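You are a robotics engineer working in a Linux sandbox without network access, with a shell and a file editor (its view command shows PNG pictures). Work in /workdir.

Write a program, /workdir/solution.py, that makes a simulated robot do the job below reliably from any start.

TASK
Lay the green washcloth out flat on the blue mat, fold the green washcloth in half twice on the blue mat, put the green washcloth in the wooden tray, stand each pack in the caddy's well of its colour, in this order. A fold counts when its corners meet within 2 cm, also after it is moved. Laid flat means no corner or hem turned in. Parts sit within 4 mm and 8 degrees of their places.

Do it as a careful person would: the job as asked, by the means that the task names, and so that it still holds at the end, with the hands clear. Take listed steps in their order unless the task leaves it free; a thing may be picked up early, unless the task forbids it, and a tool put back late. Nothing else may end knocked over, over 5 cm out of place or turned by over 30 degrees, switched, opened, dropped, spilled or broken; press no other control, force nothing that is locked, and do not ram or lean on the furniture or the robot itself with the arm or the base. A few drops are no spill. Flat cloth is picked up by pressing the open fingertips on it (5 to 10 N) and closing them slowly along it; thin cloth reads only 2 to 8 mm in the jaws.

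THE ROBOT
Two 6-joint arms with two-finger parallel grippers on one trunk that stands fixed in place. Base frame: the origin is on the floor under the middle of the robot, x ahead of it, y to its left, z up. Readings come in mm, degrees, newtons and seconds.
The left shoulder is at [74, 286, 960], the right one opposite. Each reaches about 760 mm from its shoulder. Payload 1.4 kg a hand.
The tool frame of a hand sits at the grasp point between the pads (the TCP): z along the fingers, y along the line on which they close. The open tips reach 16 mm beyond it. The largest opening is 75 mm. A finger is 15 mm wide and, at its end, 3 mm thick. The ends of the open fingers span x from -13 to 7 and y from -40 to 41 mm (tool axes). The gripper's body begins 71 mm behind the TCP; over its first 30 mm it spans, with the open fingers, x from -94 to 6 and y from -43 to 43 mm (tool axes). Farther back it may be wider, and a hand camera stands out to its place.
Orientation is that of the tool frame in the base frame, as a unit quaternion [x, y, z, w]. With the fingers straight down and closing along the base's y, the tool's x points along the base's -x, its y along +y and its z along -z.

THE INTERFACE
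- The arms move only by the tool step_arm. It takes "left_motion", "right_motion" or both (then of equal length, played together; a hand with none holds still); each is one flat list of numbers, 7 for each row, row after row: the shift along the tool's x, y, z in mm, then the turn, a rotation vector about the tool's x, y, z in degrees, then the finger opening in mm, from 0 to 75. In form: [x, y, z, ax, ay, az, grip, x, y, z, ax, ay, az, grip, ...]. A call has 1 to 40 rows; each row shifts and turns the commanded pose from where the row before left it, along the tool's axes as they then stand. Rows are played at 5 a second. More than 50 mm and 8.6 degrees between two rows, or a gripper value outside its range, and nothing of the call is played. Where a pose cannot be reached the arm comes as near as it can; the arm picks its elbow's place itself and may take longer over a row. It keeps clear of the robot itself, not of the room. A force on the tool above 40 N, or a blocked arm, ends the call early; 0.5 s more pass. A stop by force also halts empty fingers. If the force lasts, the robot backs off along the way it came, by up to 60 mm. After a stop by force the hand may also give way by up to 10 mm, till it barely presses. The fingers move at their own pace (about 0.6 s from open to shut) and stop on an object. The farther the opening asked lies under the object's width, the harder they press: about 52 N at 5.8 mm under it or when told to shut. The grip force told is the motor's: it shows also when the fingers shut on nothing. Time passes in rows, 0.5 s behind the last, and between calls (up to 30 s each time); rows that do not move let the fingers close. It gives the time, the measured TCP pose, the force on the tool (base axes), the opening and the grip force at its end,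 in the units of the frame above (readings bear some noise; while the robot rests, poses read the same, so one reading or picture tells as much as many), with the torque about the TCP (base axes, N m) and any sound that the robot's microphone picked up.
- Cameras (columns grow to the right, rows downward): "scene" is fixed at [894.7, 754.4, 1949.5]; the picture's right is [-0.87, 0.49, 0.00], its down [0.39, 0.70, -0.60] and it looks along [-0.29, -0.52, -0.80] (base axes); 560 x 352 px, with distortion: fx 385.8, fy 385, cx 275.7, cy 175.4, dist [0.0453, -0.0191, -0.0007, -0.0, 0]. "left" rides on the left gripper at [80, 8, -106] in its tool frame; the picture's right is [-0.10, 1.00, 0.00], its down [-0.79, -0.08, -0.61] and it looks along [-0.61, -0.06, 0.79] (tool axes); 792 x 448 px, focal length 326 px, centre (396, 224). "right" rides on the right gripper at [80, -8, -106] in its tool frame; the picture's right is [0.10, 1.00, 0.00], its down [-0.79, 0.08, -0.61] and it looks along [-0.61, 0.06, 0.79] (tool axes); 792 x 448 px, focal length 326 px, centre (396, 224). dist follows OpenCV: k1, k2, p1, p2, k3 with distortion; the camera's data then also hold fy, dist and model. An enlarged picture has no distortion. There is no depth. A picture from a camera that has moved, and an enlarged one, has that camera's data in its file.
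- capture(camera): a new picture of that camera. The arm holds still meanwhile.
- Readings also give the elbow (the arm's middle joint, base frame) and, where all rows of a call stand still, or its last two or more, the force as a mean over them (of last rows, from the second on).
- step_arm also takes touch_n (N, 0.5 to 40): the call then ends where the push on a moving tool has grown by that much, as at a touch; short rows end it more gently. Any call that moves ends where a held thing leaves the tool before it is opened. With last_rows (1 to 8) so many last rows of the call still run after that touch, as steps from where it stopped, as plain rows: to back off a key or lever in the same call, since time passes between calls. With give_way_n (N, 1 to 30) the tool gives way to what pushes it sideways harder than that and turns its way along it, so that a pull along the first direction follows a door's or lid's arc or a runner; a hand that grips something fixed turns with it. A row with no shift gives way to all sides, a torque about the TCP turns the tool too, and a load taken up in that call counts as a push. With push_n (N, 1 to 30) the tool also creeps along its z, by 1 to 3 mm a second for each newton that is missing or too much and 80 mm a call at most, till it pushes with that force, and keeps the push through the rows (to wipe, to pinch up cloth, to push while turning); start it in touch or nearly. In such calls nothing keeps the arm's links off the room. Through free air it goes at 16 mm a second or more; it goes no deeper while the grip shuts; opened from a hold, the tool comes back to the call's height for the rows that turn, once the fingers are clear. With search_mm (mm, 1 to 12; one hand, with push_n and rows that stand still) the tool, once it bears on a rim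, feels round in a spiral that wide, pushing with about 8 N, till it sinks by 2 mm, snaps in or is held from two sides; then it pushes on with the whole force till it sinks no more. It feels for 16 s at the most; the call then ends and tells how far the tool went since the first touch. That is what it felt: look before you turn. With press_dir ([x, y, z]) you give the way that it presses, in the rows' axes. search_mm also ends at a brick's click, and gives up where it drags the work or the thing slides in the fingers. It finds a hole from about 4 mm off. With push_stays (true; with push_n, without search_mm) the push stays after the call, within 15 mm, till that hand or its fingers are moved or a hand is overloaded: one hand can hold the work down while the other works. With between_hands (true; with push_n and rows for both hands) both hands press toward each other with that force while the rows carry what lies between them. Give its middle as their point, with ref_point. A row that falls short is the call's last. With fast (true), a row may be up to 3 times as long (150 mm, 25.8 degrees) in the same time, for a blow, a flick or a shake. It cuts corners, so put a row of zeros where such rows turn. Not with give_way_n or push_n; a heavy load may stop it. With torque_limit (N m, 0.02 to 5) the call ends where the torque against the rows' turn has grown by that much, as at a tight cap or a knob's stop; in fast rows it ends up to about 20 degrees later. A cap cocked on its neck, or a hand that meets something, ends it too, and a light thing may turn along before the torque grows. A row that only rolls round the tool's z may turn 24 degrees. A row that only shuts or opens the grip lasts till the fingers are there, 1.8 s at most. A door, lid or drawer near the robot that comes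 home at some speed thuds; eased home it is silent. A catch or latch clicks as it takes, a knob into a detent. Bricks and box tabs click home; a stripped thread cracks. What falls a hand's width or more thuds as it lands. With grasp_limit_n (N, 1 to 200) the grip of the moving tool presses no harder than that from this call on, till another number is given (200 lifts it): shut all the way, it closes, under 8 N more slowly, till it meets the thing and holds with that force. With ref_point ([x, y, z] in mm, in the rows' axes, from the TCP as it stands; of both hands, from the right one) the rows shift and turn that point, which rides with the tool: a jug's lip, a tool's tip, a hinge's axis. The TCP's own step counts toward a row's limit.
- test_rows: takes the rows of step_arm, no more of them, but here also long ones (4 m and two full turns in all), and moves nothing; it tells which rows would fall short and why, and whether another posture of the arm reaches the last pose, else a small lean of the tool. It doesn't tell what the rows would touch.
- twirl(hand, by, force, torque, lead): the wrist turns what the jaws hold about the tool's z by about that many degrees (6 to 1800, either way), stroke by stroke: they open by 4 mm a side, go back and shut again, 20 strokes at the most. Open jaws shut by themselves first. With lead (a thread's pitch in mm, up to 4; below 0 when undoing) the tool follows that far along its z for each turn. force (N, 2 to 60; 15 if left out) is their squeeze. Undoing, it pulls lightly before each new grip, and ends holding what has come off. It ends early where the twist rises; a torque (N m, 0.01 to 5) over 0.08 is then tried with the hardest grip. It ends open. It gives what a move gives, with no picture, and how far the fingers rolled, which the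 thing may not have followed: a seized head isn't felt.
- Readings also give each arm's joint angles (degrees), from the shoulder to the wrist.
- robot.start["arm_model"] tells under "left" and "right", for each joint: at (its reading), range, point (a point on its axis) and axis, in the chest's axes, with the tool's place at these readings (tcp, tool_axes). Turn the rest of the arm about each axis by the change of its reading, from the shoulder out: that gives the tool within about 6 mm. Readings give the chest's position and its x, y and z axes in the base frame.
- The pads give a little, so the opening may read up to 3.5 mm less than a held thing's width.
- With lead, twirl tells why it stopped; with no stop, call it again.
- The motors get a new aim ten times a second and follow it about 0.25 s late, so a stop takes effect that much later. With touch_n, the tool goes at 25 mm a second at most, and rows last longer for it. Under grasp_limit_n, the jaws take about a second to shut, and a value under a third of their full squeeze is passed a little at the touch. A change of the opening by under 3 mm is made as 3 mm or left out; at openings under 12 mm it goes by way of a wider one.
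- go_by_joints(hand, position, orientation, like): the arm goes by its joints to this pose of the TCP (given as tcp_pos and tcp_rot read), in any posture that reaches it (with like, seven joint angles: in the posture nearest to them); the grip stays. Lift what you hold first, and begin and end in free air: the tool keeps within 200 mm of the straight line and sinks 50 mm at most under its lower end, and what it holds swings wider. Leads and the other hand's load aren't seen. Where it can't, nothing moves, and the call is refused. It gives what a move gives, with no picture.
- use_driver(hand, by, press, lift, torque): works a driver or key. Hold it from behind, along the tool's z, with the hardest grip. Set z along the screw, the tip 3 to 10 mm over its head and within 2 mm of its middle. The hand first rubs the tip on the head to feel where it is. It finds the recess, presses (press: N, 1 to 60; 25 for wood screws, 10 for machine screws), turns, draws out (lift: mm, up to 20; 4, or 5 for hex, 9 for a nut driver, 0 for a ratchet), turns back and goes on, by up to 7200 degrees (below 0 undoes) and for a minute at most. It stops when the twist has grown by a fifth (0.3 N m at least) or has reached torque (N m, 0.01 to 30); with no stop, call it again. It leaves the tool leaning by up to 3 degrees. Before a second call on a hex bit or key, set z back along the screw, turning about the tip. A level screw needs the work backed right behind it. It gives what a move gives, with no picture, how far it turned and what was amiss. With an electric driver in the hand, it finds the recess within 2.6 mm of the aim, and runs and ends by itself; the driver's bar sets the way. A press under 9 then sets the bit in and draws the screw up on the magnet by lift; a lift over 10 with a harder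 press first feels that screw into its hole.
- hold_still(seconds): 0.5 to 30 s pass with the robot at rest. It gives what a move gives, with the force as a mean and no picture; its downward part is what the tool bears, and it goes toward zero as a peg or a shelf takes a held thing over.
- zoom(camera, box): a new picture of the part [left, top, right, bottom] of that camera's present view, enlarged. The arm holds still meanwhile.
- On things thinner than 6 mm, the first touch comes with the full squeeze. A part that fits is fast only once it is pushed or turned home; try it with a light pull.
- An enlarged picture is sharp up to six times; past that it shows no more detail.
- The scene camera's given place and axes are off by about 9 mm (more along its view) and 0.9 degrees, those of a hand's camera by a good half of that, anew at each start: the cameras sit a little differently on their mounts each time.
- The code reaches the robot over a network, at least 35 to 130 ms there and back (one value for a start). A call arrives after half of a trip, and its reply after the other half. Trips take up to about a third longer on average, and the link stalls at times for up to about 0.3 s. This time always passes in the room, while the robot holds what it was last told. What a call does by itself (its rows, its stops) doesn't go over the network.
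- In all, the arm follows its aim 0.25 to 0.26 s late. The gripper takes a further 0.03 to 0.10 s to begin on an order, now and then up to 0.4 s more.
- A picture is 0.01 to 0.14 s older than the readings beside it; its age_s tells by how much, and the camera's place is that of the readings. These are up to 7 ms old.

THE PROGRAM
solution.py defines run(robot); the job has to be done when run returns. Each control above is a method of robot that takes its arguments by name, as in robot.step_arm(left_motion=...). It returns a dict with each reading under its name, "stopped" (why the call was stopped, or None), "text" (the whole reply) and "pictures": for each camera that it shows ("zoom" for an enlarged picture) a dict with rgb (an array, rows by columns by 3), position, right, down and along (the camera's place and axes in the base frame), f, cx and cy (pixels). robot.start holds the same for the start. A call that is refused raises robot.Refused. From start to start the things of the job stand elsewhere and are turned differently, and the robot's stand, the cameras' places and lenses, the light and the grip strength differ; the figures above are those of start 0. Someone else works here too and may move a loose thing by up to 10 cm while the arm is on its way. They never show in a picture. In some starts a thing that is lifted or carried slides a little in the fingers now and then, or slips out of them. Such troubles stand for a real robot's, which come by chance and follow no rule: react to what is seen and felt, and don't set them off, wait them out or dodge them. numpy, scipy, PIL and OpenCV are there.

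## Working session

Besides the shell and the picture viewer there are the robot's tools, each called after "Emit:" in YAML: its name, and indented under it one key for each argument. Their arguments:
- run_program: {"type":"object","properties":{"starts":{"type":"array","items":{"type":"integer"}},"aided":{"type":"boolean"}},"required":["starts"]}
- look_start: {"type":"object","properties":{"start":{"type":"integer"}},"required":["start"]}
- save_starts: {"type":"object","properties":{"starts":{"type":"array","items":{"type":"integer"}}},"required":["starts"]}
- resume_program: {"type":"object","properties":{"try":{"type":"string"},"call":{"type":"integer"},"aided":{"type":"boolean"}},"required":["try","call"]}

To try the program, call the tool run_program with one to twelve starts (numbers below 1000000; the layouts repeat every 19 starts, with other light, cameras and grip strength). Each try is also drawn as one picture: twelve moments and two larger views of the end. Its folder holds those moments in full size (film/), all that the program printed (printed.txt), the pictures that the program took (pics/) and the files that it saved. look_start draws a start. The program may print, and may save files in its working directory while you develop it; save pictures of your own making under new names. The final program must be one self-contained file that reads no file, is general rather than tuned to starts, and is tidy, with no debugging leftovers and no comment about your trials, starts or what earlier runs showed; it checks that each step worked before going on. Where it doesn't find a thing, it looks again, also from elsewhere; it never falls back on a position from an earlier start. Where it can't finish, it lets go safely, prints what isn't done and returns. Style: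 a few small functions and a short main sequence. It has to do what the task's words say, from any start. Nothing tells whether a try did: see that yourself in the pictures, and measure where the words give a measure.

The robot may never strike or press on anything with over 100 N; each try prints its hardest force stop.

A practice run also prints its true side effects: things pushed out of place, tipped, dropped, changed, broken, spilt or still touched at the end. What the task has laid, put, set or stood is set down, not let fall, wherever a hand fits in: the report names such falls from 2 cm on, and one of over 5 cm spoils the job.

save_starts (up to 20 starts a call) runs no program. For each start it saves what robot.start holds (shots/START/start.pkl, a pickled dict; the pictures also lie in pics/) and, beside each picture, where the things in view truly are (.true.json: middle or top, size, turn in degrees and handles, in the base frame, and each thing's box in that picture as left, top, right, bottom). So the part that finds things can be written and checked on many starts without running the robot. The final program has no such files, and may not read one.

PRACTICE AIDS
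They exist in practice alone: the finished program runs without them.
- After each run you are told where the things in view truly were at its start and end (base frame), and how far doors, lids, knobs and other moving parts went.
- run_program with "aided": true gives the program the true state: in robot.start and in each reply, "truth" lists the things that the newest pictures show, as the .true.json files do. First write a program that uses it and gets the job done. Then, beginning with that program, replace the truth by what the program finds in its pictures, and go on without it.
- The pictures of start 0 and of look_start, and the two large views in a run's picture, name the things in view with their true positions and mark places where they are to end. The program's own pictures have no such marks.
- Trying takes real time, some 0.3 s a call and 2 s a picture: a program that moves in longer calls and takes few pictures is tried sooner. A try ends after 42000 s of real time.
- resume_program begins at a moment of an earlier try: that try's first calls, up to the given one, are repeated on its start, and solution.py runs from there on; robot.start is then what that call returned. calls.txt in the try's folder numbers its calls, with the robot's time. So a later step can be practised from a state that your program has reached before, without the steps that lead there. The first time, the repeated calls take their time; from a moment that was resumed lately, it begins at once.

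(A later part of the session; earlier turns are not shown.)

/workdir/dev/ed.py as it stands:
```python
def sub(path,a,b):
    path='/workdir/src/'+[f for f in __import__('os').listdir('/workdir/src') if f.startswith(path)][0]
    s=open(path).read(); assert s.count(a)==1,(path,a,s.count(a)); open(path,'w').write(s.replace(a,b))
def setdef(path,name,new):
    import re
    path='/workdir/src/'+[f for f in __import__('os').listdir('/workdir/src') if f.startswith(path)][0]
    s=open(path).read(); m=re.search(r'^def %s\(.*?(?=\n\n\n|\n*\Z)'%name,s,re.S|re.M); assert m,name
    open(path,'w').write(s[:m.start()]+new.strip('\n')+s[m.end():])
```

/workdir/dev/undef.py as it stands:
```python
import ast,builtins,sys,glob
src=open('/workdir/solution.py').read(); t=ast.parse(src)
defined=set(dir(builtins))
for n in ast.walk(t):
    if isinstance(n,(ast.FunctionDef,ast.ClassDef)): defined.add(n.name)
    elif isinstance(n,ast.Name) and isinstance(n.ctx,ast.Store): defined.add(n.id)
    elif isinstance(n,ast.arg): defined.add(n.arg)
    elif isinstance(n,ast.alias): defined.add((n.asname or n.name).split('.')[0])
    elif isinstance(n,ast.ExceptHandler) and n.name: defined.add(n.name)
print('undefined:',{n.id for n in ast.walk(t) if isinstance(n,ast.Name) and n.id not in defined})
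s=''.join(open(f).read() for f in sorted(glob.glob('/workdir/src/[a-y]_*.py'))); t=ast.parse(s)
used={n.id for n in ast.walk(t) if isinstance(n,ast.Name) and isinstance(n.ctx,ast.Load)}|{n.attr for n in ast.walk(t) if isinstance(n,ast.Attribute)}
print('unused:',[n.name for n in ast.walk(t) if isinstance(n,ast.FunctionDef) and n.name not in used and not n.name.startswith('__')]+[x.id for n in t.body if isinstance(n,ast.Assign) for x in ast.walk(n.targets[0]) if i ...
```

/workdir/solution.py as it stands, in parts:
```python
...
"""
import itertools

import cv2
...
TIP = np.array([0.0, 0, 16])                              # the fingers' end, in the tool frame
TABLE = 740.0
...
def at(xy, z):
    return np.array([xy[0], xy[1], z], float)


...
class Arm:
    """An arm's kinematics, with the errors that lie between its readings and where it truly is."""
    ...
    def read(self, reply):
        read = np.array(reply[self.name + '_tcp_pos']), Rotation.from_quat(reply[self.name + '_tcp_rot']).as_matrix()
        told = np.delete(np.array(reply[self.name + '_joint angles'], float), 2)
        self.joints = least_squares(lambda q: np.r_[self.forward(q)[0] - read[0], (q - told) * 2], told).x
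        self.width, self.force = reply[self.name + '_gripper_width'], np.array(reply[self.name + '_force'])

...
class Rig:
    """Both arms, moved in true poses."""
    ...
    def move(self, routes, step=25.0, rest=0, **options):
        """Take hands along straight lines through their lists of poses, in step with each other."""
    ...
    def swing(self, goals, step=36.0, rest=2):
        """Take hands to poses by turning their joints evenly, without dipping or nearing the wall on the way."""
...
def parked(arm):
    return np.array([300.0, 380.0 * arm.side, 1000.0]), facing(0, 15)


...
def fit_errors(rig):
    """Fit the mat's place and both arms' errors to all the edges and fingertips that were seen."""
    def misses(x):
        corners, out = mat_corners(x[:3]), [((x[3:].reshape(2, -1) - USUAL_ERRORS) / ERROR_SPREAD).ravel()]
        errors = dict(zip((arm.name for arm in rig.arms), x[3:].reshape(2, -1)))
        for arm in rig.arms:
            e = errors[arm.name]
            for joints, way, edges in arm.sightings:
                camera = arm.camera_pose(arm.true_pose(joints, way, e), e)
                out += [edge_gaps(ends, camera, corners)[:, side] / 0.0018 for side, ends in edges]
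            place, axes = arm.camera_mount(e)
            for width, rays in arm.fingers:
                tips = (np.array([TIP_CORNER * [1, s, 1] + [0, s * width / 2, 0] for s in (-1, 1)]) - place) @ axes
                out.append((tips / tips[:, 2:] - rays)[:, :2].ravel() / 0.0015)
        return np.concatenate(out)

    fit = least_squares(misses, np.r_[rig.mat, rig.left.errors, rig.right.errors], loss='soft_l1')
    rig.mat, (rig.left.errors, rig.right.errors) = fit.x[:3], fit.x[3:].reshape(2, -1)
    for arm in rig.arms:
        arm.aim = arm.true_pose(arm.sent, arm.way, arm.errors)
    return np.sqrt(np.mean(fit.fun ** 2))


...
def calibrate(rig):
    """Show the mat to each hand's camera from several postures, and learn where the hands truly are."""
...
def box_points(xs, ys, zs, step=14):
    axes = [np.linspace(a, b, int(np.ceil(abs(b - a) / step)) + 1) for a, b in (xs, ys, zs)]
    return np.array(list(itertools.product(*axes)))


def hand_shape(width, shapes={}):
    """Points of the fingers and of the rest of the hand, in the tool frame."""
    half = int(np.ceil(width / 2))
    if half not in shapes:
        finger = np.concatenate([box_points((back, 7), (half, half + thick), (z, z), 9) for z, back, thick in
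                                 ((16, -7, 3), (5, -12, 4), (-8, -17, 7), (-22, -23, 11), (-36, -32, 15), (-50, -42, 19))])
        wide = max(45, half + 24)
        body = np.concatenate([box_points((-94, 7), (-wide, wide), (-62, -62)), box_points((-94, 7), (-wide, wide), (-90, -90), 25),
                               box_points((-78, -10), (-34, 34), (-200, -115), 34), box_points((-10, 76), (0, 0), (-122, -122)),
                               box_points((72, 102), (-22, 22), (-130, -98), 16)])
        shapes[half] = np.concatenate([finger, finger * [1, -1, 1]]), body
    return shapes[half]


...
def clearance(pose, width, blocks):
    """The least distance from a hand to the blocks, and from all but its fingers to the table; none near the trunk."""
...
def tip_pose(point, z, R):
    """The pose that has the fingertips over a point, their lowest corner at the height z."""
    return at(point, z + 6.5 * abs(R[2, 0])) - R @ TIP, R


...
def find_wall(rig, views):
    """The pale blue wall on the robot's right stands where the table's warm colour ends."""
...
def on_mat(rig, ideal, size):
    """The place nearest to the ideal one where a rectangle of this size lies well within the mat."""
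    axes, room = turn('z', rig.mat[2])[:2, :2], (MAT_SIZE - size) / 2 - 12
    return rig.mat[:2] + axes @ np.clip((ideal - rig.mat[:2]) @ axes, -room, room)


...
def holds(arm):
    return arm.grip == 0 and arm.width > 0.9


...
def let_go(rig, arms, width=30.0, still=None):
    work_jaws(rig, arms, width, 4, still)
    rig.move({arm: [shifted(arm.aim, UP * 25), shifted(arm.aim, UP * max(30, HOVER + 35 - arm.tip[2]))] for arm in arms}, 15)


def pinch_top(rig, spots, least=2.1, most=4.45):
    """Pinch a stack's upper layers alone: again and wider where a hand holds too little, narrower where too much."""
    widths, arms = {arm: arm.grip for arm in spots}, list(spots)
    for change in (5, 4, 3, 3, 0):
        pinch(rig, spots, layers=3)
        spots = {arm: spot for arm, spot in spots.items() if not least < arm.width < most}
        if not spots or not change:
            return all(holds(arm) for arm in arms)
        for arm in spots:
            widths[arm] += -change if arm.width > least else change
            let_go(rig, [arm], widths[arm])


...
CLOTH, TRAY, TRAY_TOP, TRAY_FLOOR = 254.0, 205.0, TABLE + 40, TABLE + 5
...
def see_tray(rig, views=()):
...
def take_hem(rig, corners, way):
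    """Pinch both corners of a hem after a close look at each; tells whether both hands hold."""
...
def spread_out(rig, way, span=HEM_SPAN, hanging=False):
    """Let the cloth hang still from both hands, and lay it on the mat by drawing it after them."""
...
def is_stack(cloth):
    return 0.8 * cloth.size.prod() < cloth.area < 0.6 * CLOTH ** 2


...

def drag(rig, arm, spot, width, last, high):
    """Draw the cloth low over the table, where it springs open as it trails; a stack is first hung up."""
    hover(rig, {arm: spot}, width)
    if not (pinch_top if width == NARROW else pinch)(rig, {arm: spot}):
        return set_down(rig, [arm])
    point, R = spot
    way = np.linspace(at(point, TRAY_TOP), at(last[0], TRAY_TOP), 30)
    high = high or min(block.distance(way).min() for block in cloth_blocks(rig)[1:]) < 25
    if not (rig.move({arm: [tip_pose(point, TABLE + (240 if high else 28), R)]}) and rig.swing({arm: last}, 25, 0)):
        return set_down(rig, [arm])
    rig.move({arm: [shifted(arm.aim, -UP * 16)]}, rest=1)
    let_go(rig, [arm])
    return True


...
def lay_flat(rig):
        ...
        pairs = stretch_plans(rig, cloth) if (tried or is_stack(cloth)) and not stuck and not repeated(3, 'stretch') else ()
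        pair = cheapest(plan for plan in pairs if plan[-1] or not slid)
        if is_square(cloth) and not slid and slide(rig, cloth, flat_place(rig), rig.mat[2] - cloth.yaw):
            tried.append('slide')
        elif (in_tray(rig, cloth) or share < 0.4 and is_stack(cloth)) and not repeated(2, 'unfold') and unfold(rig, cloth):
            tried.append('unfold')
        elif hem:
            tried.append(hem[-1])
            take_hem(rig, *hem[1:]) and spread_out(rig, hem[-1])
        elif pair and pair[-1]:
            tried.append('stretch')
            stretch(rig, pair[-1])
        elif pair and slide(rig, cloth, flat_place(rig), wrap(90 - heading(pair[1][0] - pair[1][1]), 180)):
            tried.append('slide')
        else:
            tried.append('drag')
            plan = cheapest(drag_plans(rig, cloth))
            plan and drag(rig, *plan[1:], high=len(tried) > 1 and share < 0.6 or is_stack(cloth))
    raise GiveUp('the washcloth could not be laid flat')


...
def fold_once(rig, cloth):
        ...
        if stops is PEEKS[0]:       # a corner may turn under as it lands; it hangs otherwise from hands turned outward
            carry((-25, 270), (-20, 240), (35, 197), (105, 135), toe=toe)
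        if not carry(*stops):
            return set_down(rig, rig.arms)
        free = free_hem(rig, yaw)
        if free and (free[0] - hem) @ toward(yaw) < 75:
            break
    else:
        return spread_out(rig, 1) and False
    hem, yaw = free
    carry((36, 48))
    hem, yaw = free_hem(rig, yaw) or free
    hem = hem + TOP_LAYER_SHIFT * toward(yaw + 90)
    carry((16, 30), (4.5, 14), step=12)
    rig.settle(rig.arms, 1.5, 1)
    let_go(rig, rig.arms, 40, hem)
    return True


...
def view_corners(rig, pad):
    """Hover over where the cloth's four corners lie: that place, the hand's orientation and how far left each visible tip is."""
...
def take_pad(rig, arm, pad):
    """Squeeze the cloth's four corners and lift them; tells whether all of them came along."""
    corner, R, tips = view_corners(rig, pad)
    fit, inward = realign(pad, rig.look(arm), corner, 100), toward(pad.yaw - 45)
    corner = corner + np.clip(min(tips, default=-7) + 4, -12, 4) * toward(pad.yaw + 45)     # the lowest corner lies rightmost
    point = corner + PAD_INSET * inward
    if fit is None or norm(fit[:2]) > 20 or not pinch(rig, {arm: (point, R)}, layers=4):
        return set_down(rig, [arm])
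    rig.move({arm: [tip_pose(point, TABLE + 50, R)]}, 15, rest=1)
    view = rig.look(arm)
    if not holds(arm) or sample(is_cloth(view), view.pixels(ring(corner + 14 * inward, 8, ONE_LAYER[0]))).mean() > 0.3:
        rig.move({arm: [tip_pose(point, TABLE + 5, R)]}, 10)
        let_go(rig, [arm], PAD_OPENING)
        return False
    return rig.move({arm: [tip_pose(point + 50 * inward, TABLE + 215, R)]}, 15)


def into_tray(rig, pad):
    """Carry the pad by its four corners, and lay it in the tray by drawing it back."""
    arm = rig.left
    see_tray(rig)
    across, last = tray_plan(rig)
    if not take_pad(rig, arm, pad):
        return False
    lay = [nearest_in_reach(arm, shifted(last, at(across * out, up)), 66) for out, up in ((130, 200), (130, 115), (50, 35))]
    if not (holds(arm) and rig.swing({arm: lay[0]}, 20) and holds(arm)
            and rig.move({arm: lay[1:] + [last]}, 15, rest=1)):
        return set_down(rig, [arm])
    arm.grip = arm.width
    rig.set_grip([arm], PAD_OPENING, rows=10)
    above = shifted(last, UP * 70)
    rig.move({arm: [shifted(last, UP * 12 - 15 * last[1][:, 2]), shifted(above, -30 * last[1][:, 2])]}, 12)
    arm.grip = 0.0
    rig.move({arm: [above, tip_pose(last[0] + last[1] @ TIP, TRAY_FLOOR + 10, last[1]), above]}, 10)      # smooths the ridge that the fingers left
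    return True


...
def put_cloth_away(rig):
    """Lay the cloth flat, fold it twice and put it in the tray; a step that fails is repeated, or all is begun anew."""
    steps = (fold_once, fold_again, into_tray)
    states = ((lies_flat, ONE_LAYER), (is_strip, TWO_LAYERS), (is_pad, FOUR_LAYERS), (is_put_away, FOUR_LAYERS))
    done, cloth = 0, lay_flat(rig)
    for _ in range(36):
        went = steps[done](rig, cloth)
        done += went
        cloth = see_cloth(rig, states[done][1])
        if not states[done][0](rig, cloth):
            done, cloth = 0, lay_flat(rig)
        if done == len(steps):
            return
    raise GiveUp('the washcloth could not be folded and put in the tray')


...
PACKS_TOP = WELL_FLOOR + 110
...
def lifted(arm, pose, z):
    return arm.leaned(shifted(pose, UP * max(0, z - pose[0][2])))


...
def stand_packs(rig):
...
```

```bash
cd /workdir && python3 - <<'E'
exec(open('/workdir/dev/ed.py').read())
sub('b_',"    return np.sqrt(np.mean(fit.fun ** 2))\n","")
sub('a_',"import itertools\n","import functools\nimport itertools\n")
setdef('c_room','hand_shape','''
@functools.lru_cache(maxsize=None)
def hand_shape(width):
    """Points of the fingers and of the rest of the hand, in the tool frame."""
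    half = np.ceil(width / 2)
    finger = np.concatenate([box_points((back, 7), (half, half + thick), (z, z), 9) for z, back, thick in
                             ((16, -7, 3), (5, -12, 4), (-8, -17, 7), (-22, -23, 11), (-36, -32, 15), (-50, -42, 19))])
    wide = max(45, half + 24)
    body = np.concatenate([box_points((-94, 7), (-wide, wide), (-62, -62)), box_points((-94, 7), (-wide, wide), (-90, -90), 25),
                           box_points((-78, -10), (-34, 34), (-200, -115), 34), box_points((-10, 76), (0, 0), (-122, -122)),
                           box_points((72, 102), (-22, 22), (-130, -98), 16)])
    return np.concatenate([finger, finger * [1, -1, 1]]), body
''')
sub('f_',"        return spread_out(rig, 1) and False\n","        spread_out(rig, 1)\n        return False\n")
sub('f_',"            take_hem(rig, *hem[1:]) and spread_out(rig, hem[-1])\n","            if take_hem(rig, *hem[1:]):\n                spread_out(rig, hem[-1])\n")
sub('f_',"            plan and drag(rig, *plan[1:], high=len(tried) > 1 and share < 0.6 or is_stack(cloth))\n","            if plan:\n                drag(rig, *plan[1:], high=len(tried) > 1 and share < 0.6 or is_stack(cloth))\n")
sub('f_',"""    corner, R, tips = view_corners(rig, pad)
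    fit, inward""","""    seen = view_corners(rig, pad)
    if seen is None:
        return False
    corner, R, tips = seen
    fit, inward""")
sub('f_',"""    rig.move({arm: [above, tip_pose(last[0] + last[1] @ TIP, TRAY_FLOOR + 10, last[1]), above]}, 10)      # smooths the ridge that the fingers left
""","""    pat = tip_pose(last[0] + last[1] @ TIP, TRAY_FLOOR + 10, last[1])       # smooths the ridge that the fingers left
    rig.move({arm: [above, pat, above]}, 10)
""")
sub('f_',"""        went = steps[done](rig, cloth)
        done += went
""","""        done += steps[done](rig, cloth)
""")
sub('f_',"""    spots = {arm: spot""" if False else """    width, last, high""" if False else """def drag(rig, arm, spot, width, last, high):""","""def drag(rig, arm, spot, width, last, high):""")
E
cat > src/i_main.py <<'E'
# ---------------------------------------------------------------- the job

def stand_down(rig):
    """Set down on the mat whatever a hand still holds, and take both hands out of the way."""
    for arm in rig.arms:
        if holds(arm) and rig.mat is not None:
            above = at(on_mat(rig, np.array([400, 100 * arm.side]), 100), PACKS_TOP + 90), arm.aim[1]
            rig.move({arm: [lifted(arm, arm.aim, above[0][2])]}, 18)
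            rig.swing({arm: above}, 25)
            rig.move({arm: [(at(above[0], TABLE + 25), above[1])]}, 10, touch_n=8)
            let_go(rig, [arm], min(75.0, arm.width + 25))
        rig.move({arm: [lifted(arm, arm.aim, PACKS_TOP + 50)]}, 18)
        rig.swing({arm: parked(arm)})


def run(robot):
    rig = Rig(robot)
    undone = ['fold the washcloth and put it in the tray', 'stand the packs in their wells']
    try:
        views = calibrate(rig)
        find_wall(rig, views)
        see_tray(rig, views)
        put_cloth_away(rig)
        undone.pop(0)
        stand_packs(rig)
        print('All done.')
    except Exception as trouble:
        print(f'Not done: {"; ".join(undone)} ({trouble}).')
    try:
        stand_down(rig)
    except (GiveUp, robot.Refused) as trouble:
        print(f'The hands could not be taken out of the way ({trouble}).')
E
cat src/[a-y]_*.py > solution.py; python3 dev/undef.py; python3 -c "
exec(open('solution.py').read()); print([p.shape for p in hand_shape(75)], [p.shape for p in hand_shape(np.float64(3.3))], clearance(parked(Arm('left')),30,[]))"; grep -n "hand_shape\|clearance(" src/*.py | wc -l; grep -c "" solution.py; awk 'length>130{print FILENAME": "FNR": "length}' src/*.py; grep -n -B1 -A1 '^# -----' solution.py | grep -v '^[0-9]*-$' | cut -c1-100
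```

```text
undefined: set()
unused: []
[(166, 3), (206, 3)] [(166, 3), (182, 3)] 318.0756679142046
14
2239
src/f_cloth.py: 83: 131
src/f_cloth.py: 148: 135
src/f_cloth.py: 207: 133
src/f_cloth.py: 316: 133
src/f_cloth.py: 353: 131
src/g_packsight.py: 61: 134
15:# ---------------------------------------------------------------- the robot and the things
--
35:# ---------------------------------------------------------------- geometry
--
102:# ---------------------------------------------------------------- one arm
--
222:# ---------------------------------------------------------------- pictures
--
282:# ---------------------------------------------------------------- moving
--
427:# ---------------------------------------------------------------- calibration on the mat
--
607:# ---------------------------------------------------------------- keeping clear
--
692:# ---------------------------------------------------------------- looking at the table
--
785:# ---------------------------------------------------------------- handling the cloth
--
933:# ---------------------------------------------------------------- seeing the cloth and the tray
--
1160:# ---------------------------------------------------------------- laying the cloth flat
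--
1417:# ---------------------------------------------------------------- folding it and putting it aw
--
1659:# ---------------------------------------------------------------- seeing the packs and their w
--
1882:# ---------------------------------------------------------------- standing the packs in their 
--
2208:# ---------------------------------------------------------------- the job
```

```bash
cd /workdir && cat src/[a-y]_*.py | diff - solution.py && wc -l solution.py && python3 dev/undef.py; cp solution.py /tmp/solution_129.py
```

```text
2239 solution.py
undefined: set()
unused: []
```

```bash
cd /workdir && awk 'length>130 {print FILENAME": "FNR": "$0}' src/[a-y]_*.py; awk 'length>120' solution.py | wc -l; grep -n "#" solution.py | head -80
```

```text
src/f_cloth.py: 83:     lift = [(start + (place - start) * part, turned + wrap(yaw - turned) * part, 70 + 215 * part) for part in np.linspace(0, 1, 5)]
src/f_cloth.py: 148:         return [(tip + 38 * inward, inward, 0.3 * norm(tip - rig.left.base[:2]), NARROW) for tip, inward in zip(cloth.tips(), inwards)]
src/f_cloth.py: 207:     lay = [tip_pose(flat_place(rig) + [-25, 105 - out], TABLE + up, last) for out, up in ((245, 270), (220, 205), (45, 38), (0, 14))]
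src/f_cloth.py: 316:         pitch = 0 if first is None else max(0, int(np.degrees(np.arcsin(abs(first[2, 0])))) - 4)      # pitching drags the lower half
src/f_cloth.py: 353:     foot = goal - left + 14 * toward(strip.yaw) * (toward(strip.yaw) @ (last - first)[:2, 2])      # pitching swings the flap's end
src/g_packsight.py: 61:         return np.concatenate([feet + axes * height + (radius + out) * (front * np.cos(angle) + np.cross(axes, front) * np.sin(angle))
48
15:# ---------------------------------------------------------------- the robot and the things
19:JOINT_LAG = np.array([0.26, 0.8, 0.7, 0.5, 0.4, 0.43])    # how far friction keeps a joint behind its aim
21:# An arm's errors: joint zeros (6), base shift (3), camera shift (3), camera turn (3), base lean (2).
24:TIP = np.array([0.0, 0, 16])                              # the fingers' end, in the tool frame
35:# ---------------------------------------------------------------- geometry
102:# ---------------------------------------------------------------- one arm
111:        self.way = np.zeros(6)          # the way that each joint last turned
117:        self.stopped, self.played = False, 0      # since the commanded pose was last set anew
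222:# ---------------------------------------------------------------- pictures
282:# ---------------------------------------------------------------- moving
295:        self.mat = None     # x, y and yaw
413:        sway = 0.6 * (-1) ** np.arange(rows + rows % 2)     # rows that do not move would each wait for the fingers
427:# ---------------------------------------------------------------- calibration on the mat
429:TIP_CORNER = np.array([6.5, 1.2, 14.0])     # the fingertip's corner that the camera sees; y is from the pad
607:# ---------------------------------------------------------------- keeping clear
652:    needed = np.where((points - pose[0]) @ pose[1][:, 0] > 10, 6, 23)      # the camera may come closer
692:# ---------------------------------------------------------------- looking at the table
785:# ---------------------------------------------------------------- handling the cloth
789:NARROW, ONE_HELD = 30, 4.8      # an opening that takes only a stack's top layer, and the most that one layer reads
906:            lean = tilt_of(arm.leaned(tip_pose(point, TABLE + height, R))[1])     # lifts the cloth's edge, and so all of it
933:# ---------------------------------------------------------------- seeing the cloth and the tray
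936:ONE_LAYER, TWO_LAYERS, FOUR_LAYERS = (TABLE + 4,), (TABLE + 7,), (TABLE + 6, TABLE + 16)    # heights of the outline
963:        self.box = rectangle(self.centre, self.size, self.yaw)      # near right, far right, far left, near left
1129:    cloth = is_cloth(view) | view.coloured(72, 14, 20, 235)     # hems may glint
1160:# ---------------------------------------------------------------- laying the cloth flat
1163:HANGING = [(280, 285), (305, 262)]      # the held hem's way, as (distance from its last place, height)
1279:    while held and span < min(310, apart() + 26):       # the soft arms stay behind once the cloth is taut
1305:    if is_stack(cloth):     # its free corners are nearest to the left arm
1417:# ---------------------------------------------------------------- folding it and putting it away
1419:PEEKS = [(115, 100), (92, 82)], [(72, 70)], [(58, 63)]      # the held hem's way back, with a look after each part
1420:TOP_LAYER_SHIFT = 6.5       # leftward; the second fold takes it up
1421:SQUEEZE_TILT, LAYING_TILT = 18, 30      # an upright hand shears the pad's layers, a flatter one misses the lowest
1439:        if stops is PEEKS[0]:       # a corner may turn under as it lands; it hangs otherwise from hands turned outward
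1474:        first = leaning(arm, start, PINCH_HEIGHTS, yaw, most=48, roll=7)      # the outer finger reaches down to the mat
1475:        pitch = 0 if first is None else max(0, int(np.degrees(np.arcsin(abs(first[2, 0])))) - 4)      # pitching drags the lower half
1512:    foot = goal - left + 14 * toward(strip.yaw) * (toward(strip.yaw) @ (last - first)[:2, 2])      # pitching swings the flap's end
1526:    for look in range(4):       # the lower half may slide a little with each move of the flap
1584:    corner = corner + np.clip(min(tips, default=-7) + 4, -12, 4) * toward(pad.yaw + 45)     # the lowest corner lies rightmost
1613:    pat = tip_pose(last[0] + last[1] @ TIP, TRAY_FLOOR + 10, last[1])       # smooths the ridge that the fingers left
1659:# ---------------------------------------------------------------- seeing the packs and their wells
1882:# ---------------------------------------------------------------- standing the packs in their wells
1884:PACK_GRIP = 36.0        # newtons
1978:        grasp = point, facing(heading(flip * pack.axis) + askew, tilt)      # the closing jaws turn the pack square to them
2086:    for other in packs if shift is not None else ():     # a flat view tells little of how far away the rings are
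2139:    arm.misses.append(grasp if hold is None else release)       # should the pack be left over, it is tried another way
2208:# ---------------------------------------------------------------- the job
```

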